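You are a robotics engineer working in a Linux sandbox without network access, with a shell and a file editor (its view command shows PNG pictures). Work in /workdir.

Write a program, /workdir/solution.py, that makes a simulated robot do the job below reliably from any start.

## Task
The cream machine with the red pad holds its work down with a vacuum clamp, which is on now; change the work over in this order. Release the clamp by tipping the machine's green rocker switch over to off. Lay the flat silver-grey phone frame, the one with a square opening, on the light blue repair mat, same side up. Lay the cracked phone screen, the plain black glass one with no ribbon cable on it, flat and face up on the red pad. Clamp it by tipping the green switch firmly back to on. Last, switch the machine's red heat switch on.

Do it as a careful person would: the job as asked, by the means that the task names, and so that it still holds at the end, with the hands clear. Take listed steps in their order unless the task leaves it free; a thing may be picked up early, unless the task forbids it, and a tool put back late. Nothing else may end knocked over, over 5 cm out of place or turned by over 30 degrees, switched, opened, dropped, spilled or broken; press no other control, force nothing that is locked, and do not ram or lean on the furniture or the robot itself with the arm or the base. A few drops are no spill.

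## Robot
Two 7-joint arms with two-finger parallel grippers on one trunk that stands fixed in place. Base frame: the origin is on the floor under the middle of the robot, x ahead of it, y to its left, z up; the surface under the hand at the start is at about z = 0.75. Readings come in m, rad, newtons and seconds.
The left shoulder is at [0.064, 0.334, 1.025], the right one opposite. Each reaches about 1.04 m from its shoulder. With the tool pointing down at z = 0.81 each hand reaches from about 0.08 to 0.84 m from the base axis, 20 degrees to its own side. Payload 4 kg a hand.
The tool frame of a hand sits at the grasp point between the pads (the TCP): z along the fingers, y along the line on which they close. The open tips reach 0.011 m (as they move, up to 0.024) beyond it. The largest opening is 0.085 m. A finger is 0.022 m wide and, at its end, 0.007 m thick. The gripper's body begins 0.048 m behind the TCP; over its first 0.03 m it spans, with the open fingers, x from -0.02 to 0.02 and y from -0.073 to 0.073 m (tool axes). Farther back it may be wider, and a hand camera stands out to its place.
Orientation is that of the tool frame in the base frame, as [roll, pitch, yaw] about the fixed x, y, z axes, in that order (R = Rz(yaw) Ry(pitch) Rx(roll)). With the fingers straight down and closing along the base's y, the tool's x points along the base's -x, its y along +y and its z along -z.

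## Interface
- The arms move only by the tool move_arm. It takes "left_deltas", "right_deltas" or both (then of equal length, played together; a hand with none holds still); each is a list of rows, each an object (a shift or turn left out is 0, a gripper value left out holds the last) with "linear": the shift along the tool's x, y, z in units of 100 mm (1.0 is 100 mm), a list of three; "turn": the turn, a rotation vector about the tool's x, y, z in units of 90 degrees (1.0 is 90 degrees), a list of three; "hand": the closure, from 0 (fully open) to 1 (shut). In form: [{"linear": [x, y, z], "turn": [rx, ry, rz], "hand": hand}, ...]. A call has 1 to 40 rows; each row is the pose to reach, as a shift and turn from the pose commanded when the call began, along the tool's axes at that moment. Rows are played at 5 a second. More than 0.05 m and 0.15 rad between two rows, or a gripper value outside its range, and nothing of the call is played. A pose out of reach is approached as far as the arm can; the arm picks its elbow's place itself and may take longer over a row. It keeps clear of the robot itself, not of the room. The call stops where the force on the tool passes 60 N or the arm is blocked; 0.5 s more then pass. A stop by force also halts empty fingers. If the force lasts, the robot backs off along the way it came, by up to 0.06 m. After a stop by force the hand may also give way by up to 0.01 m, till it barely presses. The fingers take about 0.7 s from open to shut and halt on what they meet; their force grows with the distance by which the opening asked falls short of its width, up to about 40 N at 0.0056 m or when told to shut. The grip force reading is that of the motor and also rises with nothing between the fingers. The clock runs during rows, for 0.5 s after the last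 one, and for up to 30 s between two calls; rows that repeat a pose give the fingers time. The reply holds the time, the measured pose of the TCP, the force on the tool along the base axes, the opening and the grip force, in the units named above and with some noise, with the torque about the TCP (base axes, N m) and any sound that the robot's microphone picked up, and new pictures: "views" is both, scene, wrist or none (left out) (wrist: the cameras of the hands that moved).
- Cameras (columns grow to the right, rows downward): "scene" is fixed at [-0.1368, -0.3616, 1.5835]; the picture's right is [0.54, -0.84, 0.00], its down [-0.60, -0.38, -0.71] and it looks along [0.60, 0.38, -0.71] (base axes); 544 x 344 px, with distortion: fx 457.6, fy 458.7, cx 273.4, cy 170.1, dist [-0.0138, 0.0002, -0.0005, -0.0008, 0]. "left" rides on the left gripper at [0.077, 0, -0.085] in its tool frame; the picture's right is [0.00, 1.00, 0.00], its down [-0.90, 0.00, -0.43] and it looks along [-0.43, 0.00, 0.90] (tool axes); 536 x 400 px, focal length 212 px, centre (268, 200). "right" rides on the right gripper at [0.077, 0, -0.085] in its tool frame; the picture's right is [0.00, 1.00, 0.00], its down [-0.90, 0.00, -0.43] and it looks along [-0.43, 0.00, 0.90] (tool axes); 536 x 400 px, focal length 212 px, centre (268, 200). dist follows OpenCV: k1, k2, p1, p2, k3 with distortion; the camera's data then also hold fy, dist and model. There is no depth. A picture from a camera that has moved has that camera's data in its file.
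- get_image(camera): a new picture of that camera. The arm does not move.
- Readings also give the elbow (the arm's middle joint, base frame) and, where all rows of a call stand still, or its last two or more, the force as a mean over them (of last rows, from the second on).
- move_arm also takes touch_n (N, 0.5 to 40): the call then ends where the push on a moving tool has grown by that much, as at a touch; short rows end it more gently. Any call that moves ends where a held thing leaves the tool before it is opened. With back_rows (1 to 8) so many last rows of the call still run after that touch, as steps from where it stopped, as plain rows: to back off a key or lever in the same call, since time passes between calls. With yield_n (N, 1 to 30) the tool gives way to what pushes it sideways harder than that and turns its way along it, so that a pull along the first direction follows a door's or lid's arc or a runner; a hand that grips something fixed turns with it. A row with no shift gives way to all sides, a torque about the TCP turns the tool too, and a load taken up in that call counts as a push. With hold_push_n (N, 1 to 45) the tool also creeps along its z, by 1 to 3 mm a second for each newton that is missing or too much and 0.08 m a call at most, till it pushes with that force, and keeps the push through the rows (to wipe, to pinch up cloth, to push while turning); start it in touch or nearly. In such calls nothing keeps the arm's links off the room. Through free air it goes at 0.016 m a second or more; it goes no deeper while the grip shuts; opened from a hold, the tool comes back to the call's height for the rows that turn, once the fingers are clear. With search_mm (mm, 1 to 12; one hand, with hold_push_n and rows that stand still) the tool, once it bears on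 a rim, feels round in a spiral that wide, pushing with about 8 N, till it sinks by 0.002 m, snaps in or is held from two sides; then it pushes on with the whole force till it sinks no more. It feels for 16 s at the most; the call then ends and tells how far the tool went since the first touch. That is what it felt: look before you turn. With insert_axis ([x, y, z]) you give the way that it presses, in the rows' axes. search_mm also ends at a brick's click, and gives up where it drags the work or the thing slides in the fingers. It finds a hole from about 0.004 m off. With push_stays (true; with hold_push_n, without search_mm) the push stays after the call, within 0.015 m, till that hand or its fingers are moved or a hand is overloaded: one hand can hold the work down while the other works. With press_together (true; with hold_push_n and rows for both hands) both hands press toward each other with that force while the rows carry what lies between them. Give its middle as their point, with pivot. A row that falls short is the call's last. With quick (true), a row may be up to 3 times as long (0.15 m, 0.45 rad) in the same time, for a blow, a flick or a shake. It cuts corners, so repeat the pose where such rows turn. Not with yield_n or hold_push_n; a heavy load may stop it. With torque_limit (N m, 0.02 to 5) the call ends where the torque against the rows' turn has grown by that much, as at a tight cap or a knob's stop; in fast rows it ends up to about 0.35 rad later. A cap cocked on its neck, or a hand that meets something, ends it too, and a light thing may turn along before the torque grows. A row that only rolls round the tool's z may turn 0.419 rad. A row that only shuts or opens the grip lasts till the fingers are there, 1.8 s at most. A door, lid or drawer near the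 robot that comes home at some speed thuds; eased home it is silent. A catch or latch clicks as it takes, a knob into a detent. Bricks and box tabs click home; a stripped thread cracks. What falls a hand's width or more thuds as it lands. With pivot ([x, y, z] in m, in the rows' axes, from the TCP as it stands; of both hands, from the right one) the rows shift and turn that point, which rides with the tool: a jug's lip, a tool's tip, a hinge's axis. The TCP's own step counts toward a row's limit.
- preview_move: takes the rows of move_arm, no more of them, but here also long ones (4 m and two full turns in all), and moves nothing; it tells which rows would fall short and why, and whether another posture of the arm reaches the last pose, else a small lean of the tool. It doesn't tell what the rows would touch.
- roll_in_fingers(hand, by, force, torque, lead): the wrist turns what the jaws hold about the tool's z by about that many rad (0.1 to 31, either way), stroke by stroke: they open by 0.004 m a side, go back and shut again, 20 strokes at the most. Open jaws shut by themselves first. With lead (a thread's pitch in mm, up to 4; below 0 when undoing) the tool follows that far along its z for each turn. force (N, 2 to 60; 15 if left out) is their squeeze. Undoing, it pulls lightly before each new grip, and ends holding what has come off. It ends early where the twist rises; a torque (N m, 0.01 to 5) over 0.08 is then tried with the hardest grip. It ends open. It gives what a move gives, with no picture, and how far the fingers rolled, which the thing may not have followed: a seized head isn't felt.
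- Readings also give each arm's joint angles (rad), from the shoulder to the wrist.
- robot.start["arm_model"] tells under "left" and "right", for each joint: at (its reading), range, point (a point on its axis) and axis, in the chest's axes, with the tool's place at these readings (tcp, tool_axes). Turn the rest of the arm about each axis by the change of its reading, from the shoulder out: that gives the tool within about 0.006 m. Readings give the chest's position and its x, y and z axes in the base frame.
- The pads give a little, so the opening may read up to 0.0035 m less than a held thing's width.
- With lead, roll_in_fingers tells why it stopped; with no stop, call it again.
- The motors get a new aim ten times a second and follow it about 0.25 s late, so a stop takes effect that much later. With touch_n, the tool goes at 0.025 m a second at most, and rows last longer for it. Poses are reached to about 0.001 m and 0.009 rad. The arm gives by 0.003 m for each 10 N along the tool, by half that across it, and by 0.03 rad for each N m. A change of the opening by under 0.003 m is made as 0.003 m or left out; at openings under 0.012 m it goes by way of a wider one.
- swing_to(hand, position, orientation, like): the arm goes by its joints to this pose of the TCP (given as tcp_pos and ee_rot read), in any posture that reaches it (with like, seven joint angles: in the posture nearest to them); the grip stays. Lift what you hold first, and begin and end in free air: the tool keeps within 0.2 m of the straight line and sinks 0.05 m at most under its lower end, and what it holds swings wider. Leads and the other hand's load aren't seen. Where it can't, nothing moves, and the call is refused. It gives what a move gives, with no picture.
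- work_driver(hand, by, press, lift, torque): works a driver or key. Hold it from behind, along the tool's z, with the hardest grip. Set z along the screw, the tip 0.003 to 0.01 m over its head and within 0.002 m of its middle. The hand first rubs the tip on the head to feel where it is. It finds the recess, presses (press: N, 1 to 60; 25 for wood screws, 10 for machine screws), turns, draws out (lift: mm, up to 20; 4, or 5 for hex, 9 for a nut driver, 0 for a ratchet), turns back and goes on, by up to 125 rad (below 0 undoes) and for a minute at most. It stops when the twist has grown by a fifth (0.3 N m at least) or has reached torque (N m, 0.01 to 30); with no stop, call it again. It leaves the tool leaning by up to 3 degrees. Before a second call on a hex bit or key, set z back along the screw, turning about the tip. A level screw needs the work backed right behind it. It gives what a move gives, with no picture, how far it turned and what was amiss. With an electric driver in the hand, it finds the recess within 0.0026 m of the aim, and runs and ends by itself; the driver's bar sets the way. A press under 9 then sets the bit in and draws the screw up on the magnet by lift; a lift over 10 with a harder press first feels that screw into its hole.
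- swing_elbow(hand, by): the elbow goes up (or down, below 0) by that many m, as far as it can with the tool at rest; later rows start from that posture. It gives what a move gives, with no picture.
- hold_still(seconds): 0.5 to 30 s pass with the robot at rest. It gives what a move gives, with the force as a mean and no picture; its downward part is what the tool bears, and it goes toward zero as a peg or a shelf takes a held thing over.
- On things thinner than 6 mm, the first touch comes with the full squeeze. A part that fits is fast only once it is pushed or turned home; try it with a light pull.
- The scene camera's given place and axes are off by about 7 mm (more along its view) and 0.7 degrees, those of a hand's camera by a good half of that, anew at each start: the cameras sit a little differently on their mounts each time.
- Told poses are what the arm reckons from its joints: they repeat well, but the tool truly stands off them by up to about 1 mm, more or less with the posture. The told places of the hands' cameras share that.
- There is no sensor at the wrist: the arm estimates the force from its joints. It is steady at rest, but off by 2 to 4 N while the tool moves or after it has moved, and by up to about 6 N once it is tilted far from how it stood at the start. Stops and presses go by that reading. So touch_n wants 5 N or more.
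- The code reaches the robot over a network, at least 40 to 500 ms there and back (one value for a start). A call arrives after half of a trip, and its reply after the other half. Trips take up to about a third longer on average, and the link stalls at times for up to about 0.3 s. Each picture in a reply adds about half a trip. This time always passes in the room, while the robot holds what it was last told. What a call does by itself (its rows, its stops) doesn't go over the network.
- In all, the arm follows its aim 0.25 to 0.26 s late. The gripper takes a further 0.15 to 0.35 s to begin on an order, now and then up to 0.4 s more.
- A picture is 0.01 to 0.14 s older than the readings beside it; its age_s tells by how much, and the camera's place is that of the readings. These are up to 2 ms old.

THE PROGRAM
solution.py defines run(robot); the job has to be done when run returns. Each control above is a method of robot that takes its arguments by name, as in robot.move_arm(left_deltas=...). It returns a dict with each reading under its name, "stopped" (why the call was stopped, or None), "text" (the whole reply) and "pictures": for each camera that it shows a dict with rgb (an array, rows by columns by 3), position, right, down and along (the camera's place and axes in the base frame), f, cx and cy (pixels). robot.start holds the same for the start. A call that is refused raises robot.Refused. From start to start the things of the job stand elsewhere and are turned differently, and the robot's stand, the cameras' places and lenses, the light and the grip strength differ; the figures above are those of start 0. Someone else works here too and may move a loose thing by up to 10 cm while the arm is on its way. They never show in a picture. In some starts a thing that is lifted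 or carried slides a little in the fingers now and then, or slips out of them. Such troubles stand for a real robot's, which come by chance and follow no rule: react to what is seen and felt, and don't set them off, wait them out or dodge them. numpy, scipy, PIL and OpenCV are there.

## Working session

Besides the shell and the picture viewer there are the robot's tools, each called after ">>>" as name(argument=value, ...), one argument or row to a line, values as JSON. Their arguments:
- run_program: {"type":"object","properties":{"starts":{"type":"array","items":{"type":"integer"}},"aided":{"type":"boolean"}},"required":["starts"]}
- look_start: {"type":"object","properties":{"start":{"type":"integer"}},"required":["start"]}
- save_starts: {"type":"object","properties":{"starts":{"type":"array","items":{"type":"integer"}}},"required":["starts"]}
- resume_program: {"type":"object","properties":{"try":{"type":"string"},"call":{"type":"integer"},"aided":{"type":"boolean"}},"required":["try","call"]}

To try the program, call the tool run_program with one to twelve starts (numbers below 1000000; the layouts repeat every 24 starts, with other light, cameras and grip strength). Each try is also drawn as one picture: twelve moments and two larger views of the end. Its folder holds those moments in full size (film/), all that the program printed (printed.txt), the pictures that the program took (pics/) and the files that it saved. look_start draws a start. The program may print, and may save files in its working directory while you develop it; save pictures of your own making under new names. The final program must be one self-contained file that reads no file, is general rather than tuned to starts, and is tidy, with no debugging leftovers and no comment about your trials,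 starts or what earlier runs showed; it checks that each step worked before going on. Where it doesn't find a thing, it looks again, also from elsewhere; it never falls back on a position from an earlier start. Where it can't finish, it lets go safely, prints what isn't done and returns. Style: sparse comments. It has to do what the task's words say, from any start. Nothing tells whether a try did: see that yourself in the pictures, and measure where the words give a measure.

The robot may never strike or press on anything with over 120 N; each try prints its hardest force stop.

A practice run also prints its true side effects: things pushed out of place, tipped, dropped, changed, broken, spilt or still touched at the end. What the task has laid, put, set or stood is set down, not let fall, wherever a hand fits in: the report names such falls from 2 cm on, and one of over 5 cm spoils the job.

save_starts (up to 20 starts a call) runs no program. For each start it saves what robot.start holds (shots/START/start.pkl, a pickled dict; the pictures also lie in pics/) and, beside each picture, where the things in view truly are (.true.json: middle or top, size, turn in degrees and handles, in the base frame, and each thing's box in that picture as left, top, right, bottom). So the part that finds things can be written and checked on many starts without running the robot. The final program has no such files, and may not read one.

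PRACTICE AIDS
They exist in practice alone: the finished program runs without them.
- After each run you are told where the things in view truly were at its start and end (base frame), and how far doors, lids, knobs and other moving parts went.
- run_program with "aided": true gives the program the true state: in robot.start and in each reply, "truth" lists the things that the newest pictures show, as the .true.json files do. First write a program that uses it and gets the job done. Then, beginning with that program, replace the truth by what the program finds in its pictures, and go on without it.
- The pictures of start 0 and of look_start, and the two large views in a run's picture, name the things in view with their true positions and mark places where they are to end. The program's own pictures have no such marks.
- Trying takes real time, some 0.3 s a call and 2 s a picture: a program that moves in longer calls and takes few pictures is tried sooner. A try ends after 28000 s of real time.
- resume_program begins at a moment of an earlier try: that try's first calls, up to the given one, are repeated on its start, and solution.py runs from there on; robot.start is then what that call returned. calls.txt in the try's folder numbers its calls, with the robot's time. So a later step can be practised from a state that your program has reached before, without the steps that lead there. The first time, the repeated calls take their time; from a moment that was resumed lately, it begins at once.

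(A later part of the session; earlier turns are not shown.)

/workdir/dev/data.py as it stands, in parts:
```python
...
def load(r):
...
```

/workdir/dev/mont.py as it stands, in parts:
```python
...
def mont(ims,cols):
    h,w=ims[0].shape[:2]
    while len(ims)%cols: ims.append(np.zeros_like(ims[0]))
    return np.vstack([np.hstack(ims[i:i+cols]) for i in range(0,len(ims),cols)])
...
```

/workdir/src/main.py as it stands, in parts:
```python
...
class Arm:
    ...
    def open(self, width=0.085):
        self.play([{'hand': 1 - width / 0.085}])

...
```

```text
truly, at the end (base frame, m): vacuum switch middle [0.4, -0.155, 0.811], turned to 9.0 degrees (shut -9.0, open 9.0); phone midframe middle [0.394, 0.156, 0.754], turned -90.0 degrees; silicone repair mat middle [0.497, 0.202, 0.753], turned -90.0 degrees; cracked phone screen middle [0.499, -0.205, 0.831], turned -89.0 degrees; separator pad top [0.5, -0.205, 0.83], turned -90.0 degrees; heat switch middle [0.4, -0.125, 0.811], turned to 9.0 degrees (shut -9.0, open 9.0); temperature dial middle [0.399, -0.275, 0.818], turned to 0.0 degrees (shut 0.0, open 270.0); heated screen separator middle [0.463, -0.205, 0.79], turned -90.0 degrees; curing box lid middle [0.504, -0.5, 0.804], turned to -0.0 degrees (shut 0.0, open 105.0); uv curing box middle [0.476, -0.5, 0.773], turned -90.0 degrees; heated screen separator cord middle [0.661, -0.195, 0.76]; flat precision screwdriver middle [0.605, -0.072, 0.755], turned 3.0 degrees; star precision screwdriver middle [0.6, -0.045, 0.755], turned -6.0 degrees; curing start button middle [0.416, -0.58, 0.798], slid to -0.0 (shut 0.0, open 0.003); flux syringe middle [0.48, 0.033, 0.759], turned 26.0 degrees; small glue tube middle [0.427, 0.042, 0.757], turned -142.0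 degrees
truly, parts that move: vacuum switch turns from -9 (shut) to 9 (open) degrees: 9 at the start, -9 to 9 on the way, 9 at the end; heat switch turns from -9 (shut) to 9 (open) degrees: -9 at the start, -9 to 9 on the way, 9 at the end; temperature dial turns from 0 (shut) to 270 (open) degrees: 0 at the start, 0 to 0 on the way, 0 at the end; tweezer leaf turns from 0 (shut) to 3 (open) degrees: -0 at the start, -0 to -0 on the way, -0 at the end; curing box lid turns from 0 (shut) to 105 (open) degrees: -0 at the start, -0 to -0 on the way, -0 at the end; curing start button slides from 0 (shut) to 3 (open) mm: -0 at the start, -0 to -0 on the way, -0 at the end; glass cleaner spray trigger turns from 0 (shut) to 20 (open) degrees: -0 at the start, -0 to -0 on the way, -0 at the end
Done: the frame is on the mat, the screen is clamped on the pad and the heat is on.

start 1007: the program ran to its end; ended at 256 s after 154 calls; force stops 0; side effects: none; picture: runs/027_start1007/film.png
truly, at the start (base frame, m): vacuum switch middle [0.35, -0.155, 0.811], turned to 9.0 degrees (shut -9.0, open 9.0); phone midframe middle [0.447, -0.186, 0.832], turned 98.0 degrees; silicone repair mat middle [0.447, 0.201, 0.753], turned -90.0 degrees; cracked phone screen middle [0.347, 0.263, 0.754], turned -93.0 degrees; separator pad top [0.45, -0.205, 0.83], turned -90.0 degrees; heat switch middle [0.35, -0.125, 0.811], turned to -9.0 degrees (shut -9.0, open 9.0); temperature dial middle [0.349, -0.275, 0.818], turned to 0.0 degrees (shut 0.0, open 270.0); heated screen separator middle [0.412, -0.205, 0.79], turned -90.0 degrees; cleaning brush middle [0.458, 0.126, 0.761], turned 45.0 degrees; curing box lid middle [0.454, -0.5, 0.804], turned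 to -0.0 degrees (shut 0.0, open 105.0); nylon pry stick middle [0.452, 0.09, 0.754], turned 26.0 degrees; sim card middle [0.456, 0.202, 0.753], turned -90.0 degrees; steel probe middle [0.448, 0.076, 0.755], turned 18.0 degrees; tweezer leaf middle [0.389, 0.071, 0.757], turned to -0.0 degrees (shut 0.0, open 3.0); cross precision screwdriver middle [0.437, 0.06, 0.759], turned 26.0 degrees; black tweezers middle [0.387, 0.068, 0.754], turned -132.0 degrees
truly, at the end (base frame, m): vacuum switch middle [0.35, -0.155, 0.811], turned to 9.0 degrees (shut -9.0, open 9.0); phone midframe middle [0.341, 0.156, 0.754], turned 90.0 degrees; silicone repair mat middle [0.447, 0.201, 0.753], turned -90.0 degrees; cracked phone screen middle [0.45, -0.205, 0.831], turned -90.0 degrees; separator pad top [0.45, -0.205, 0.83], turned -90.0 degrees; heat switch middle [0.35, -0.125, 0.811], turned to 9.0 degrees (shut -9.0, open 9.0); temperature dial middle [0.349, -0.275, 0.818], turned to 0.0 degrees (shut 0.0, open 270.0); heated screen separator middle [0.412, -0.205, 0.79], turned -90.0 degrees; curing box lid middle [0.454, -0.5, 0.804], turned to -0.0 degrees (shut 0.0, open 105.0); uv curing box middle [0.426, -0.5, 0.773], turned -90.0 degrees; heated screen separator cord middle [0.611, -0.195, 0.76]; flat precision screwdriver middle [0.555, -0.072, 0.755], turned 3.0 degrees; star precision screwdriver middle [0.55, -0.045, 0.755], turned -6.0 degrees; curing start button middle [0.366, -0.58, 0.798], slid to -0.0 (shut 0.0, open 0.003); flux syringe middle [0.43, 0.033, 0.759], turned 26.0 degrees; small glue tube middle [0.377, 0.042, 0.757], turned -142.0 degrees
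truly, parts that move: vacuum switch turns from -9 (shut) to 9 (open) degrees: 9 at the start, -9 to 9 on the way, 9 at the end; heat switch turns from -9 (shut) to 9 (open) degrees: -9 at the start, -9 to 9 on the way, 9 at the end; temperature dial turns from 0 (shut) to 270 (open) degrees: 0 at the start, 0 to 0 on the way, 0 at the end; curing box lid turns from 0 (shut) to 105 (open) degrees: -0 at the start, -0 to -0 on the way, -0 at the end; tweezer leaf turns from 0 (shut) to 3 (open) degrees: -0 at the start, -0 to -0 on the way, -0 at the end; curing start button slides from 0 (shut) to 3 (open) mm: -0 at the start, -0 to -0 on the way, -0 at the end; glass cleaner spray trigger turns from 0 (shut) to 20 (open) degrees: -0 at the start, -0 to -0 on the way, -0 at the end
Done: the frame is on the mat, the screen is clamped on the pad and the heat is on.

start 1008: the program ran to its end; ended at 265 s after 156 calls; force stops 0; side effects: none; picture: runs/027_start1008/film.png
truly, at the start (base frame, m): vacuum switch middle [0.35, -0.205, 0.811], turned to 9.0 degrees (shut -9.0, open 9.0); phone midframe middle [0.435, -0.235, 0.832], turned -83.0 degrees; silicone repair mat middle [0.447, 0.152, 0.753], turned -90.0 degrees; cracked phone screen middle [0.347, 0.213, 0.754], turned -93.0 degrees; separator pad top [0.45, -0.255, 0.83], turned -90.0 degrees; heat switch middle [0.35, -0.175, 0.811], turned to -9.0 degrees (shut -9.0, open 9.0); temperature dial middle [0.349, -0.325, 0.818], turned to 0.0 degrees (shut 0.0, open 270.0); heated screen separator middle [0.412, -0.255, 0.79], turned -90.0 degrees; curing box lid middle [0.454, -0.55, 0.804], turned to -0.0 degrees (shut 0.0, open 105.0); cleaning brush middle [0.458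, 0.076, 0.761], turned 45.0 degrees; nylon pry stick middle [0.452, 0.04, 0.754], turned 26.0 degrees; steel probe middle [0.448, 0.026, 0.755], turned 18.0 degrees; phone circuit board middle [0.525, 0.076, 0.754], turned -92.0 degrees; cross precision screwdriver middle [0.437, 0.01, 0.759], turned 26.0 degrees; flux brush middle [0.452, 0.006, 0.756], turned 26.0 degrees; tweezer leaf middle [0.389, 0.021, 0.757], turned to -0.0 degrees (shut 0.0, open 3.0)
truly, at the end (base frame, m): vacuum switch middle [0.35, -0.205, 0.811], turned to 9.0 degrees (shut -9.0, open 9.0); phone midframe middle [0.346, 0.106, 0.754], turned -96.0 degrees; silicone repair mat middle [0.447, 0.152, 0.753], turned -90.0 degrees; cracked phone screen middle [0.451, -0.255, 0.831], turned -90.0 degrees; separator pad top [0.45, -0.255, 0.83], turned -90.0 degrees; heat switch middle [0.35, -0.175, 0.811], turned to 9.0 degrees (shut -9.0, open 9.0); temperature dial middle [0.349, -0.325, 0.818], turned to 0.0 degrees (shut 0.0, open 270.0); heated screen separator middle [0.413, -0.255, 0.79], turned -90.0 degrees; curing box lid middle [0.454, -0.55, 0.804], turned to -0.0 degrees (shut 0.0, open 105.0); uv curing box middle [0.426, -0.55, 0.773], turned -90.0 degrees; heated screen separator cord middle [0.611, -0.245, 0.76]; flat precision screwdriver middle [0.555, -0.122, 0.755], turned 3.0 degrees; star precision screwdriver middle [0.55, -0.095, 0.755], turned -6.0 degrees; curing start button middle [0.366, -0.63, 0.798], slid to -0.0 (shut 0.0, open 0.003); flux syringe middle [0.43, -0.017, 0.759], turned 26.0 degrees; small glue tube middle [0.377, -0.008, 0.757], turned -142.0 degrees
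truly, parts that move: vacuum switch turns from -9 (shut) to 9 (open) degrees: 9 at the start, -9 to 9 on the way, 9 at the end; heat switch turns from -9 (shut) to 9 (open) degrees: -9 at the start, -9 to 9 on the way, 9 at the end; temperature dial turns from 0 (shut) to 270 (open) degrees: 0 at the start, 0 to 0 on the way, 0 at the end; curing box lid turns from 0 (shut) to 105 (open) degrees: -0 at the start, -0 to -0 on the way, -0 at the end; tweezer leaf turns from 0 (shut) to 3 (open) degrees: -0 at the start, -0 to -0 on the way, -0 at the end; curing start button slides from 0 (shut) to 3 (open) mm: -0 at the start, -0 to -0 on the way, -0 at the end; glass cleaner spray trigger turns from 0 (shut) to 20 (open) degrees: -0 at the start, -0 to -0 on the way, -0 at the end
Done: the frame is on the mat, the screen is clamped on the pad and the heat is on.

start 1009: the program ran to its end; ended at 318 s after 172 calls; force stops 0; side effects: none; picture: runs/027_start1009/film.png
truly, at the start (base frame, m): vacuum switch middle [0.35, -0.205, 0.811], turned to 9.0 degrees (shut -9.0, open 9.0); phone midframe middle [0.427, -0.246, 0.832], turned 92.0 degrees; silicone repair mat middle [0.447, 0.152, 0.753], turned -90.0 degrees; cracked phone screen middle [0.347, 0.213, 0.754], turned -93.0 degrees; separator pad top [0.45, -0.255, 0.83], turned -90.0 degrees; heat switch middle [0.35, -0.175, 0.811], turned to -9.0 degrees (shut -9.0, open 9.0); glass cleaner spray trigger middle [0.74, -0.125, 0.93], turned to -0.0 degrees (shut 0.0, open 20.0); test button middle [0.649, 0.015, 0.77], slid to -0.0 (shut 0.0, open 0.003); glass cleaner spray middle [0.71, -0.12, 0.862], turned 170.0 degrees; phone circuit board middle [0.525, 0.076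, 0.754], turned -92.0 degrees; phone circuit board middle [0.569, 0.084, 0.754], turned -88.0 degrees; cleaning brush middle [0.458, 0.076, 0.761], turned 45.0 degrees; nylon pry stick middle [0.452, 0.04, 0.754], turned 26.0 degrees; flux brush middle [0.452, 0.006, 0.756], turned 26.0 degrees; steel probe middle [0.448, 0.026, 0.755], turned 18.0 degrees; flux syringe middle [0.43, -0.017, 0.759], turned 26.0 degrees
truly, at the end (base frame, m): vacuum switch middle [0.35, -0.205, 0.811], turned to 9.0 degrees (shut -9.0, open 9.0); phone midframe middle [0.34, 0.101, 0.754], turned 90.0 degrees; silicone repair mat middle [0.447, 0.152, 0.753], turned -90.0 degrees; cracked phone screen middle [0.449, -0.254, 0.831], turned -92.0 degrees; separator pad top [0.45, -0.255, 0.83], turned -90.0 degrees; heat switch middle [0.35, -0.175, 0.811], turned to 9.0 degrees (shut -9.0, open 9.0); temperature dial middle [0.349, -0.325, 0.818], turned to 0.0 degrees (shut 0.0, open 270.0); heated screen separator middle [0.413, -0.255, 0.79], turned -90.0 degrees; curing box lid middle [0.454, -0.55, 0.804], turned to -0.0 degrees (shut 0.0, open 105.0); uv curing box middle [0.426, -0.55, 0.773], turned -90.0 degrees; heated screen separator cord middle [0.611, -0.245, 0.76]; flat precision screwdriver middle [0.555, -0.122, 0.755], turned 3.0 degrees; star precision screwdriver middle [0.55, -0.095, 0.755], turned -6.0 degrees; microscope head middle [0.467, 0.77, 0.961], slid to 0.03 (shut 0.0, open 0.03); flux syringe middle [0.43, -0.017, 0.759], turned 26.0 degrees; focus knob middle [0.522, 0.738, 0.962], turned to 269.8 degrees (shut 0.0, open 270.0)
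truly, parts that move: vacuum switch turns from -9 (shut) to 9 (open) degrees: 9 at the start, -9 to 9 on the way, 9 at the end; heat switch turns from -9 (shut) to 9 (open) degrees: -9 at the start, -9 to 9 on the way, 9 at the end; glass cleaner spray trigger turns from 0 (shut) to 20 (open) degrees: -0 at the start, -0 to -0 on the way, -0 at the end; test button slides from 0 (shut) to 3 (open) mm: -0 at the start, -0 to -0 on the way, -0 at the end; microscope head slides from 0 (shut) to 30 (open) mm: 30 at the start, 30 to 30 on the way, 30 at the end; focus knob turns from 0 (shut) to 270 (open) degrees: 269.8 at the start, 269.8 to 269.8 on the way, 269.8 at the end; temperature dial turns from 0 (shut) to 270 (open) degrees: 0 at the start, 0 to 0 on the way, 0 at the end; curing box lid turns from 0 (shut) to 105 (open) degrees: -0 at the start, -0 to -0 on the way, -0 at the end
Done: the frame is on the mat, the screen is clamped on the pad and the heat is on.

start 1010: the program ran to its end; ended at 345 s after 162 calls; force stops 0; side effects: none; picture: runs/027_start1010/film.png
truly, at the start (base frame, m): vacuum switch middle [0.4, -0.155, 0.811], turned to 9.0 degrees (shut -9.0, open 9.0); phone midframe middle [0.491, -0.237, 0.832], turned -110.0 degrees; silicone repair mat middle [0.497, 0.201, 0.753], turned -90.0 degrees; cracked phone screen middle [0.397, 0.263, 0.754], turned -93.0 degrees; separator pad top [0.5, -0.205, 0.83], turned -90.0 degrees; heat switch middle [0.4, -0.125, 0.811], turned to -9.0 degrees (shut -9.0, open 9.0); temperature dial middle [0.399, -0.275, 0.818], turned to 0.0 degrees (shut 0.0, open 270.0); heated screen separator middle [0.462, -0.205, 0.79], turned -90.0 degrees; cleaning brush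 middle [0.508, 0.126, 0.761], turned 45.0 degrees; tweezer leaf middle [0.439, 0.071, 0.757], turned to -0.0 degrees (shut 0.0, open 3.0); cross precision screwdriver middle [0.487, 0.06, 0.759], turned 26.0 degrees; black tweezers middle [0.437, 0.068, 0.754], turned -132.0 degrees; nylon pry stick middle [0.502, 0.09, 0.754], turned 26.0 degrees; steel probe middle [0.498, 0.076, 0.755], turned 18.0 degrees; small glue tube middle [0.427, 0.042, 0.757], turned -142.0 degrees; flux syringe middle [0.48, 0.033, 0.759], turned 26.0 degrees
truly, at the end (base frame, m): vacuum switch middle [0.4, -0.155, 0.811], turned to 9.0 degrees (shut -9.0, open 9.0); phone midframe middle [0.422, 0.154, 0.754], turned -118.0 degrees; silicone repair mat middle [0.497, 0.201, 0.753], turned -90.0 degrees; cracked phone screen middle [0.5, -0.205, 0.831], turned -89.0 degrees; separator pad top [0.5, -0.205, 0.83], turned -90.0 degrees; heat switch middle [0.4, -0.125, 0.811], turned to 9.0 degrees (shut -9.0, open 9.0); temperature dial middle [0.399, -0.275, 0.818], turned to 0.0 degrees (shut 0.0, open 270.0); heated screen separator middle [0.462, -0.205, 0.79], turned -90.0 degrees; curing box lid middle [0.504, -0.5, 0.804], turned to -0.0 degrees (shut 0.0, open 105.0); uv curing box middle [0.476, -0.5, 0.773], turned -90.0 degrees; heated screen separator cord middle [0.661, -0.195, 0.76]; flat precision screwdriver middle [0.605, -0.072, 0.755], turned 3.0 degrees; star precision screwdriver middle [0.6, -0.045, 0.755], turned -6.0 degrees; flux syringe middle [0.48, 0.033, 0.759], turned 26.0 degrees; small glue tube middle [0.427, 0.042, 0.757], turned -142.0 degrees; cross precision screwdriver middle [0.487, 0.06, 0.759], turned 26.0 degrees
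truly, parts that move: vacuum switch turns from -9 (shut) to 9 (open) degrees: 9 at the start, -9 to 9 on the way, 9 at the end; heat switch turns from -9 (shut) to 9 (open) degrees: -9 at the start, -9 to 9 on the way, 9 at the end; temperature dial turns from 0 (shut) to 270 (open) degrees: 0 at the start, 0 to 0 on the way, 0 at the end; tweezer leaf turns from 0 (shut) to 3 (open) degrees: -0 at the start, -0 to -0 on the way, -0 at the end; curing box lid turns from 0 (shut) to 105 (open) degrees: -0 at the start, -0 to -0 on the way, -0 at the end; curing start button slides from 0 (shut) to 3 (open) mm: -0 at the start, -0 to -0 on the way, -0 at the end; glass cleaner spray trigger turns from 0 (shut) to 20 (open) degrees: -0 at the start, -0 to -0 on the way, -0 at the end
Done: the frame is on the mat, the screen is clamped on the pad and the heat is on.

start 1011: the program ran to its end; ended at 280 s after 156 calls; force stops 0; side effects: none; picture: runs/027_start1011/film.png
truly, at the start (base frame, m): vacuum switch middle [0.4, -0.155, 0.811], turned to 9.0 degrees (shut -9.0, open 9.0); phone midframe middle [0.514, -0.236, 0.832], turned -73.0 degrees; silicone repair mat middle [0.497, 0.201, 0.753], turned -90.0 degrees; cracked phone screen middle [0.397, 0.263, 0.754], turned -93.0 degrees; separator pad top [0.5, -0.205, 0.83], turned -90.0 degrees; heat switch middle [0.4, -0.125, 0.811], turned to -9.0 degrees (shut -9.0, open 9.0); cross precision screwdriver middle [0.487, 0.06, 0.759], turned 26.0 degrees; tweezer leaf middle [0.439, 0.071, 0.757], turned to -0.0 degrees (shut 0.0, open 3.0); flux syringe middle [0.48, 0.033, 0.759], turned 26.0 degrees; small glue tube middle [0.427, 0.042, 0.757], turned -142.0 degrees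; black tweezers middle [0.437, 0.068, 0.754], turned -132.0 degrees; flux brush middle [0.502, 0.056, 0.756], turned 26.0 degrees; steel probe middle [0.498, 0.076, 0.755], turned 18.0 degrees; cleaning brush middle [0.508, 0.126, 0.761], turned 45.0 degrees; nylon pry stick middle [0.502, 0.09, 0.754], turned 26.0 degrees; temperature dial middle [0.399, -0.275, 0.818], turned to 0.0 degrees (shut 0.0, open 270.0)
truly, at the end (base frame, m): vacuum switch middle [0.4, -0.155, 0.811], turned to 9.0 degrees (shut -9.0, open 9.0); phone midframe middle [0.39, 0.151, 0.754], turned -91.0 degrees; silicone repair mat middle [0.497, 0.201, 0.753], turned -90.0 degrees; cracked phone screen middle [0.501, -0.206, 0.831], turned -90.0 degrees; separator pad top [0.5, -0.205, 0.83], turned -90.0 degrees; heat switch middle [0.4, -0.125, 0.811], turned to 9.0 degrees (shut -9.0, open 9.0); temperature dial middle [0.399, -0.275, 0.818], turned to 0.0 degrees (shut 0.0, open 270.0); heated screen separator middle [0.462, -0.205, 0.79], turned -90.0 degrees; curing box lid middle [0.504, -0.5, 0.804], turned to -0.0 degrees (shut 0.0, open 105.0); uv curing box middle [0.476, -0.5, 0.773], turned -90.0 degrees; heated screen separator cord middle [0.661, -0.195, 0.76]; flat precision screwdriver middle [0.605, -0.072, 0.755], turned 3.0 degrees; star precision screwdriver middle [0.6, -0.045, 0.755], turned -6.0 degrees; curing start button middle [0.416, -0.58, 0.798], slid to -0.0 (shut 0.0, open 0.003); flux syringe middle [0.48, 0.033, 0.759], turned 26.0 degrees; small glue tube middle [0.427, 0.042, 0.757], turned -142.0 degrees
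truly, parts that move: vacuum switch turns from -9 (shut) to 9 (open) degrees: 9 at the start, -9 to 9 on the way, 9 at the end; heat switch turns from -9 (shut) to 9 (open) degrees: -9 at the start, -9 to 9 on the way, 9 at the end; tweezer leaf turns from 0 (shut) to 3 (open) degrees: -0 at the start, -0 to -0 on the way, -0 at the end; temperature dial turns from 0 (shut) to 270 (open) degrees: 0 at the start, 0 to 0 on the way, 0 at the end; curing box lid turns from 0 (shut) to 105 (open) degrees: -0 at the start, -0 to -0 on the way, -0 at the end; curing start button slides from 0 (shut) to 3 (open) mm: -0 at the start, -0 to -0 on the way, -0 at the end
Done: the frame is on the mat, the screen is clamped on the pad and the heat is on.
```

```bash
cd /workdir; ls runs/027_start1001 runs/027_start1001/film; sed -n 60,75p runs/027_start1001/calls.txt | cut -c1-260; for d in runs/027_*; do echo $d slips $(grep -c "left the tool" $d/calls.txt); done
```

```text
runs/027_start1001:
calls.txt
film
film.png
pics
printed.txt
solution.py

runs/027_start1001/film:
00_0s.png
01_29s.png
02_47s.png
03_70s.png
04_88s.png
05_115s.png
06_136s.png
07_169s.png
08_201s.png
09_252s.png
10_298s.png
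11_364s.png
60 101.1 s move_arm
61 102.3 s move_arm
62 104.2 s move_arm
63 105.5 s move_arm
64 105.6 s get_image
65 108.7 s move_arm
66 108.8 s get_image
67 109.1 s get_image
68 111.2 s move_arm
69 114.8 s move_arm
70 114.9 s get_image
71 116.6 s move_arm
72 120.5 s move_arm
73 121.8 s move_arm
74 123.7 s move_arm
75 124.9 s move_arm
runs/027_start1000 slips 0
runs/027_start1001 slips 0
runs/027_start1002 slips 0
runs/027_start1003 slips 0
runs/027_start1004 slips 0
runs/027_start1005 slips 0
runs/027_start1006 slips 0
runs/027_start1007 slips 0
runs/027_start1008 slips 0
runs/027_start1009 slips 0
runs/027_start1010 slips 0
runs/027_start1011 slips 0
```

View /workdir/runs/027_start1001/film.png

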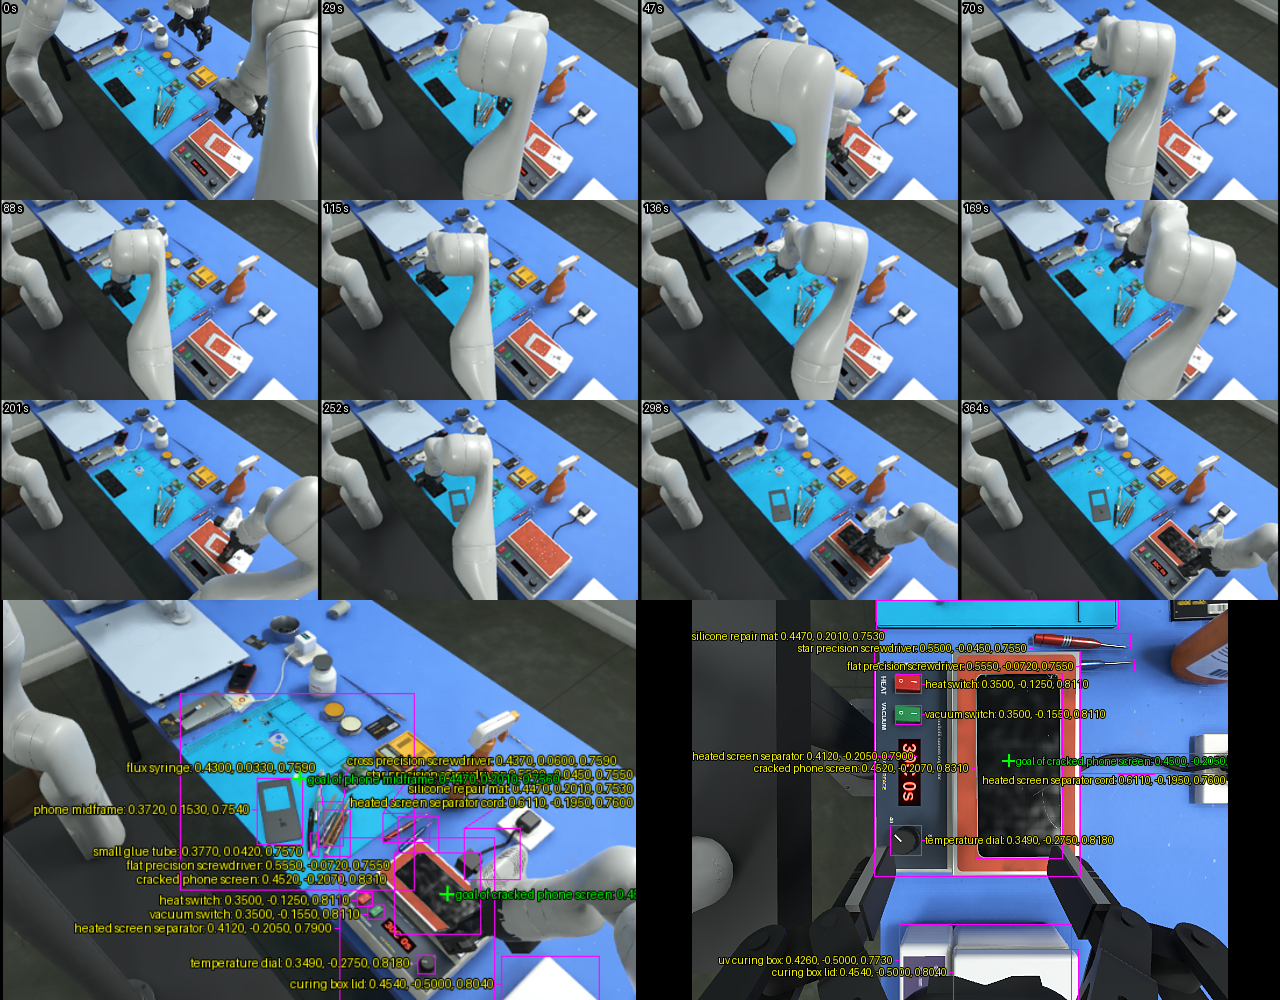

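```bash
cd /workdir; ls runs/027_start1001/pics | head -8; ls runs/027_start1001/pics | wc -l; cat runs/027_start1001/pics/020_right.json 2>/dev/null | head -30 | tr -d '\n ' | cut -c1-500; cat dev/mont.py
```

```text
000_left.json
000_left.png
000_right.json
000_right.png
000_scene.json
000_scene.png
005_right.json
005_right.png
140
{"position":[0.4423,0.004,1.0205],"right":[0.9995,-0.0342,0.0008],"down":[-0.0304,-0.8759,0.4816],"along":[-0.0157,-0.4814,-0.8764],"f":211.9,"cx":268.0,"cy":200.0,"age_s":0.085}
import pickle,sys,numpy as np,cv2
def mont(ims,cols):
    h,w=ims[0].shape[:2]
    while len(ims)%cols: ims.append(np.zeros_like(ims[0]))
    return np.vstack([np.hstack(ims[i:i+cols]) for i in range(0,len(ims),cols)])
if __name__=='__main__':
  for cam in ['scene','left','right']:
    for g in range(4):
        ims=[]
        for s in range(g*6,g*6+6):
            d=pickle.load(open(f'shots/{s}/start.pkl','rb'))
            im=d['pictures'][cam]['rgb'][:,:,::-1].copy()
            cv2.putText(im,str(s),(5,20),0,0.7,(0,255,255),2)
            ims.append(im)
        cv2.imwrite(f'dev/m_{cam}_{g}.png',mont(ims,3))
```

```bash
cd /workdir; cat > dev/closeups.py <<'E'
import sys,glob,json,numpy as np
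for d in sys.argv[1:]:
    out=[]
    for f in sorted(glob.glob(d+'/pics/*_right.json')):
        j=json.load(open(f)); p,dn,al=(np.array(j[k]) for k in ('position','down','along'))
        x=-.9*dn-.43*al; z=-.43*dn+.9*al; t=p-.077*x+.085*z
        if t[2]<.868 and p[2]<.975: out.append('%s(%.2f,%.2f,%.2f)'%(f.split('/')[-1][:3],*t))
    print(d[-9:],len(out),' '.join(out) if len(out)!=6 else '')
E
python dev/closeups.py runs/027_*; cat > dev/show3.py <<'E'
import sys,cv2,glob
sys.path.insert(0,'/workdir/dev')
from mont import mont
ims=[]
for a in sys.argv[1:]:
    s,lo,hi=a.split(':'); d=sorted(glob.glob(f'/workdir/runs/*_start{s}'))[-1]
    for f in sorted(glob.glob(d+'/pics/*_right.png')):
        k=int(f.split('/')[-1][:3])
        if int(lo)<=k<=int(hi):
            im=cv2.resize(cv2.imread(f),None,fx=.5,fy=.5,interpolation=cv2.INTER_AREA); cv2.putText(im,f'{s}:{k}',(3,194),0,.5,(0,255,255),1); ims.append(im)
cv2.imwrite('/workdir/dev/v.png',mont(ims,min(6,len(ims))))
E
python dev/show3.py 1001:38:125
```

```text
start1000 6 
start1001 10 063(0.35,0.27,0.78) 073(0.35,0.33,0.78) 088(0.35,0.33,0.78) 108(0.35,0.33,0.78) 118(0.35,0.33,0.79) 145(0.46,-0.23,0.86) 158(0.38,0.16,0.78) 179(0.35,0.33,0.78) 202(0.43,-0.05,0.83) 211(0.45,-0.20,0.86)
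start1002 6 
start1003 6 
start1004 6 
start1005 7 062(0.40,0.22,0.78) 072(0.39,0.28,0.78) 100(0.48,-0.26,0.86) 111(0.48,-0.27,0.86) 124(0.42,0.10,0.78) 146(0.39,0.28,0.78) 157(0.50,-0.25,0.86)
start1006 7 064(0.40,0.27,0.78) 074(0.44,0.33,0.78) 100(0.50,-0.19,0.86) 113(0.39,0.16,0.78) 136(0.44,0.32,0.78) 156(0.45,0.15,0.79) 169(0.50,-0.17,0.86)
start1007 6 
start1008 6 
start1009 7 063(0.35,0.22,0.78) 073(0.39,0.28,0.78) 098(0.43,-0.25,0.86) 112(0.34,0.09,0.78) 134(0.39,0.28,0.78) 154(0.40,0.17,0.78) 165(0.45,-0.25,0.86)
start1010 6 
start1011 6 
```

View /workdir/dev/v.png

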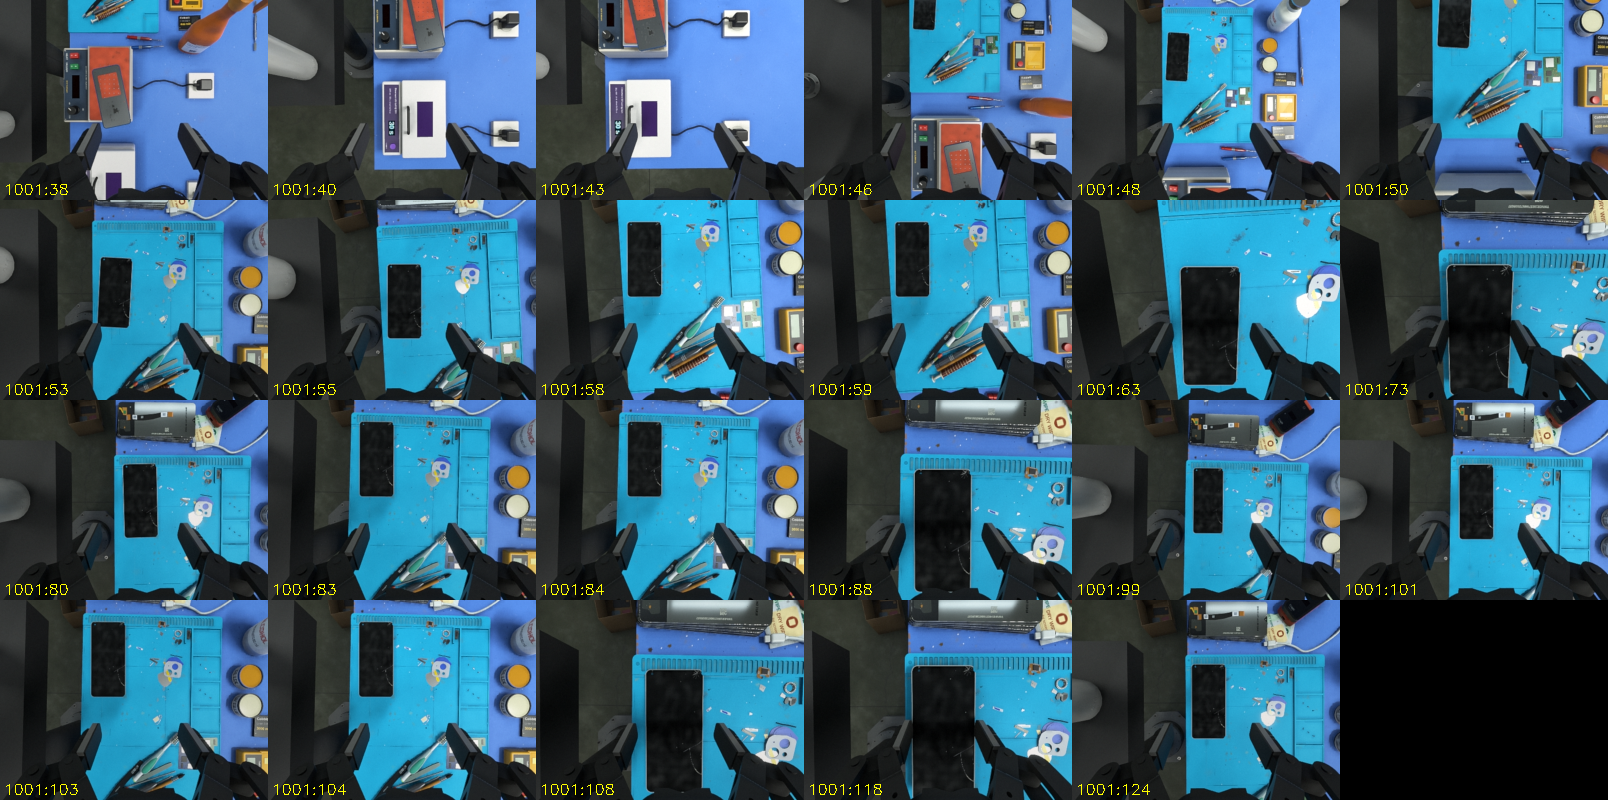

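>>> run_program(
  starts=[1012,1013,1014,1015,1016,1017,1018,1019,1020,1021,1022,1023],
)

```text
start 1012: the program ran to its end; ended at 337 s after 156 calls; force stops 0; side effects: none; picture: runs/028_start1012/film.png
truly, at the start (base frame, m): vacuum switch middle [0.3, -0.205, 0.811], turned to 9.0 degrees (shut -9.0, open 9.0); phone midframe middle [0.424, -0.229, 0.832], turned -91.0 degrees; silicone repair mat middle [0.397, 0.152, 0.753], turned -90.0 degrees; cracked phone screen middle [0.297, 0.213, 0.754], turned -93.0 degrees; separator pad top [0.4, -0.255, 0.83], turned -90.0 degrees; heat switch middle [0.3, -0.175, 0.811], turned to -9.0 degrees (shut -9.0, open 9.0); curing box lid middle [0.404, -0.55, 0.804], turned to -0.0 degrees (shut 0.0, open 105.0); temperature dial middle [0.299, -0.325, 0.818], turned to 0.0 degrees (shut 0.0, open 270.0); uv curing box middle [0.376, -0.55, 0.773], turned -90.0 degrees; heated screen separator middle [0.362, -0.255, 0.79], turned -90.0 degrees; curing start button middle [0.316, -0.63, 0.798], slid to -0.0 (shut 0.0, open 0.003); glass cleaner spray trigger middle [0.69, -0.125, 0.93], turned to -0.0 degrees (shut 0.0, open 20.0); uv curing box cord middle [0.567, -0.603, 0.759]; heated screen separator cord middle [0.561, -0.245, 0.76]; cleaning brush middle [0.408, 0.076, 0.761], turned 45.0 degrees; phone circuit board middle [0.475, 0.076, 0.754], turned -92.0 degrees
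truly, at the end (base frame, m): vacuum switch middle [0.3, -0.205, 0.811], turned to 9.0 degrees (shut -9.0, open 9.0); phone midframe middle [0.291, 0.106, 0.754], turned -90.0 degrees; silicone repair mat middle [0.396, 0.152, 0.753], turned -90.0 degrees; cracked phone screen middle [0.399, -0.254, 0.831], turned -90.0 degrees; separator pad top [0.4, -0.255, 0.83], turned -90.0 degrees; heat switch middle [0.3, -0.175, 0.811], turned to 9.0 degrees (shut -9.0, open 9.0); temperature dial middle [0.299, -0.325, 0.818], turned to 0.0 degrees (shut 0.0, open 270.0); heated screen separator middle [0.363, -0.255, 0.79], turned -90.0 degrees; curing box lid middle [0.404, -0.55, 0.804], turned to -0.0 degrees (shut 0.0, open 105.0); uv curing box middle [0.376, -0.55, 0.773], turned -90.0 degrees; heated screen separator cord middle [0.561, -0.245, 0.76]; flat precision screwdriver middle [0.505, -0.122, 0.755], turned 3.0 degrees; star precision screwdriver middle [0.5, -0.095, 0.755], turned -6.0 degrees; curing start button middle [0.316, -0.63, 0.798], slid to -0.0 (shut 0.0, open 0.003); flux syringe middle [0.38, -0.017, 0.759], turned 26.0 degrees; small glue tube middle [0.327, -0.008, 0.757], turned -142.0 degrees
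truly, parts that move: vacuum switch turns from -9 (shut) to 9 (open) degrees: 9 at the start, -9 to 9 on the way, 9 at the end; heat switch turns from -9 (shut) to 9 (open) degrees: -9 at the start, -9 to 9 on the way, 9 at the end; curing box lid turns from 0 (shut) to 105 (open) degrees: -0 at the start, -0 to -0 on the way, -0 at the end; temperature dial turns from 0 (shut) to 270 (open) degrees: 0 at the start, 0 to 0 on the way, 0 at the end; curing start button slides from 0 (shut) to 3 (open) mm: -0 at the start, -0 to -0 on the way, -0 at the end; glass cleaner spray trigger turns from 0 (shut) to 20 (open) degrees: -0 at the start, -0 to -0 on the way, -0 at the end; tweezer leaf turns from 0 (shut) to 3 (open) degrees: -0 at the start, -0 to -0 on the way, -0 at the end
Done: the frame is on the mat, the screen is clamped on the pad and the heat is on.

start 1013: the program ran to its end; ended at 368 s after 173 calls; force stops 0; side effects: none; picture: runs/028_start1013/film.png
truly, at the start (base frame, m): vacuum switch middle [0.3, -0.205, 0.811], turned to 9.0 degrees (shut -9.0, open 9.0); phone midframe middle [0.38, -0.257, 0.832], turned 87.0 degrees; silicone repair mat middle [0.397, 0.151, 0.753], turned -90.0 degrees; cracked phone screen middle [0.297, 0.213, 0.754], turned -93.0 degrees; separator pad top [0.4, -0.255, 0.83], turned -90.0 degrees; heat switch middle [0.3, -0.175, 0.811], turned to -9.0 degrees (shut -9.0, open 9.0); glass cleaner spray trigger middle [0.69, -0.125, 0.93], turned to -0.0 degrees (shut 0.0, open 20.0); curing box lid middle [0.404, -0.55, 0.804], turned to -0.0 degrees (shut 0.0, open 105.0); test button middle [0.599, 0.015, 0.77], slid to -0.0 (shut 0.0, open 0.003); temperature dial middle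 [0.299, -0.325, 0.818], turned to 0.0 degrees (shut 0.0, open 270.0); glass cleaner spray middle [0.66, -0.12, 0.862], turned 170.0 degrees; uv curing box middle [0.376, -0.55, 0.773], turned -90.0 degrees; phone circuit board middle [0.52, 0.084, 0.754], turned -88.0 degrees; phone circuit board middle [0.476, 0.076, 0.754], turned -92.0 degrees; battery tester middle [0.634, 0.045, 0.759], turned -90.0 degrees; cleaning brush middle [0.408, 0.076, 0.761], turned 45.0 degrees
truly, at the end (base frame, m): vacuum switch middle [0.3, -0.205, 0.811], turned to 9.0 degrees (shut -9.0, open 9.0); phone midframe middle [0.289, 0.1, 0.754], turned 87.0 degrees; silicone repair mat middle [0.396, 0.151, 0.753], turned -90.0 degrees; cracked phone screen middle [0.399, -0.256, 0.831], turned -89.0 degrees; separator pad top [0.4, -0.255, 0.83], turned -90.0 degrees; heat switch middle [0.3, -0.175, 0.811], turned to 9.0 degrees (shut -9.0, open 9.0); temperature dial middle [0.299, -0.325, 0.818], turned to 0.0 degrees (shut 0.0, open 270.0); heated screen separator middle [0.362, -0.255, 0.79], turned -90.0 degrees; curing box lid middle [0.404, -0.55, 0.804], turned to -0.0 degrees (shut 0.0, open 105.0); uv curing box middle [0.376, -0.55, 0.773], turned -90.0 degrees; heated screen separator cord middle [0.561, -0.245, 0.76]; flat precision screwdriver middle [0.505, -0.122, 0.755], turned 3.0 degrees; star precision screwdriver middle [0.5, -0.095, 0.755], turned -6.0 degrees; focus knob middle [0.472, 0.738, 0.962], turned to 269.8 degrees (shut 0.0, open 270.0); microscope head middle [0.417, 0.77, 0.961], slid to 0.03 (shut 0.0, open 0.03); flux syringe middle [0.38, -0.017, 0.759], turned 26.0 degrees
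truly, parts that move: vacuum switch turns from -9 (shut) to 9 (open) degrees: 9 at the start, -9 to 9 on the way, 9 at the end; heat switch turns from -9 (shut) to 9 (open) degrees: -9 at the start, -9 to 9 on the way, 9 at the end; glass cleaner spray trigger turns from 0 (shut) to 20 (open) degrees: -0 at the start, -0 to -0 on the way, -0 at the end; curing box lid turns from 0 (shut) to 105 (open) degrees: -0 at the start, -0 to -0 on the way, -0 at the end; test button slides from 0 (shut) to 3 (open) mm: -0 at the start, -0 to -0 on the way, -0 at the end; temperature dial turns from 0 (shut) to 270 (open) degrees: 0 at the start, 0 to 0 on the way, 0 at the end; focus knob turns from 0 (shut) to 270 (open) degrees: 269.8 at the start, 269.8 to 269.8 on the way, 269.8 at the end; microscope head slides from 0 (shut) to 30 (open) mm: 30 at the start, 30 to 30 on the way, 30 at the end
Done: the frame is on the mat, the screen is clamped on the pad and the heat is on.

start 1014: the program ran to its end; ended at 264 s after 154 calls; force stops 0; side effects: none; picture: runs/028_start1014/film.png
truly, at the start (base frame, m): vacuum switch middle [0.35, -0.155, 0.811], turned to 9.0 degrees (shut -9.0, open 9.0); phone midframe middle [0.472, -0.214, 0.832], turned -88.0 degrees; silicone repair mat middle [0.447, 0.201, 0.753], turned -90.0 degrees; cracked phone screen middle [0.347, 0.263, 0.754], turned -93.0 degrees; separator pad top [0.45, -0.205, 0.83], turned -90.0 degrees; heat switch middle [0.35, -0.125, 0.811], turned to -9.0 degrees (shut -9.0, open 9.0); temperature dial middle [0.349, -0.275, 0.818], turned to 0.0 degrees (shut 0.0, open 270.0); glass cleaner spray trigger middle [0.74, -0.075, 0.93], turned to -0.0 degrees (shut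 0.0, open 20.0); flux syringe middle [0.43, 0.033, 0.759], turned 26.0 degrees; cross precision screwdriver middle [0.437, 0.06, 0.759], turned 26.0 degrees; heated screen separator middle [0.412, -0.205, 0.79], turned -90.0 degrees; flux brush middle [0.452, 0.056, 0.756], turned 26.0 degrees; cleaning brush middle [0.458, 0.126, 0.761], turned 45.0 degrees; steel probe middle [0.448, 0.076, 0.755], turned 18.0 degrees; nylon pry stick middle [0.452, 0.09, 0.754], turned 26.0 degrees; tweezer leaf middle [0.389, 0.071, 0.757], turned to -0.0 degrees (shut 0.0, open 3.0)
truly, at the end (base frame, m): vacuum switch middle [0.35, -0.155, 0.811], turned to 9.0 degrees (shut -9.0, open 9.0); phone midframe middle [0.34, 0.155, 0.754], turned -90.0 degrees; silicone repair mat middle [0.447, 0.201, 0.753], turned -90.0 degrees; cracked phone screen middle [0.451, -0.204, 0.831], turned -90.0 degrees; separator pad top [0.45, -0.205, 0.83], turned -90.0 degrees; heat switch middle [0.35, -0.125, 0.811], turned to 9.0 degrees (shut -9.0, open 9.0); temperature dial middle [0.349, -0.275, 0.818], turned to 0.0 degrees (shut 0.0, open 270.0); heated screen separator middle [0.412, -0.205, 0.79], turned -90.0 degrees; curing box lid middle [0.454, -0.5, 0.804], turned to -0.0 degrees (shut 0.0, open 105.0); uv curing box middle [0.426, -0.5, 0.773], turned -90.0 degrees; heated screen separator cord middle [0.611, -0.195, 0.76]; flat precision screwdriver middle [0.555, -0.072, 0.755], turned 3.0 degrees; star precision screwdriver middle [0.55, -0.045, 0.755], turned -6.0 degrees; flux syringe middle [0.43, 0.033, 0.759], turned 26.0 degrees; small glue tube middle [0.377, 0.042, 0.757], turned -142.0 degrees; cross precision screwdriver middle [0.437, 0.06, 0.759], turned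 26.0 degrees
truly, parts that move: vacuum switch turns from -9 (shut) to 9 (open) degrees: 9 at the start, -9 to 9 on the way, 9 at the end; heat switch turns from -9 (shut) to 9 (open) degrees: -9 at the start, -9 to 9 on the way, 9 at the end; temperature dial turns from 0 (shut) to 270 (open) degrees: 0 at the start, 0 to 0 on the way, 0 at the end; glass cleaner spray trigger turns from 0 (shut) to 20 (open) degrees: -0 at the start, -0 to -0 on the way, -0 at the end; tweezer leaf turns from 0 (shut) to 3 (open) degrees: -0 at the start, -0 to -0 on the way, -0 at the end; curing box lid turns from 0 (shut) to 105 (open) degrees: -0 at the start, -0 to -0 on the way, -0 at the end; curing start button slides from 0 (shut) to 3 (open) mm: -0 at the start, -0 to -0 on the way, -0 at the end
Done: the frame is on the mat, the screen is clamped on the pad and the heat is on.

start 1015: the program ran to its end; ended at 262 s after 156 calls; force stops 0; side effects: none; picture: runs/028_start1015/film.png
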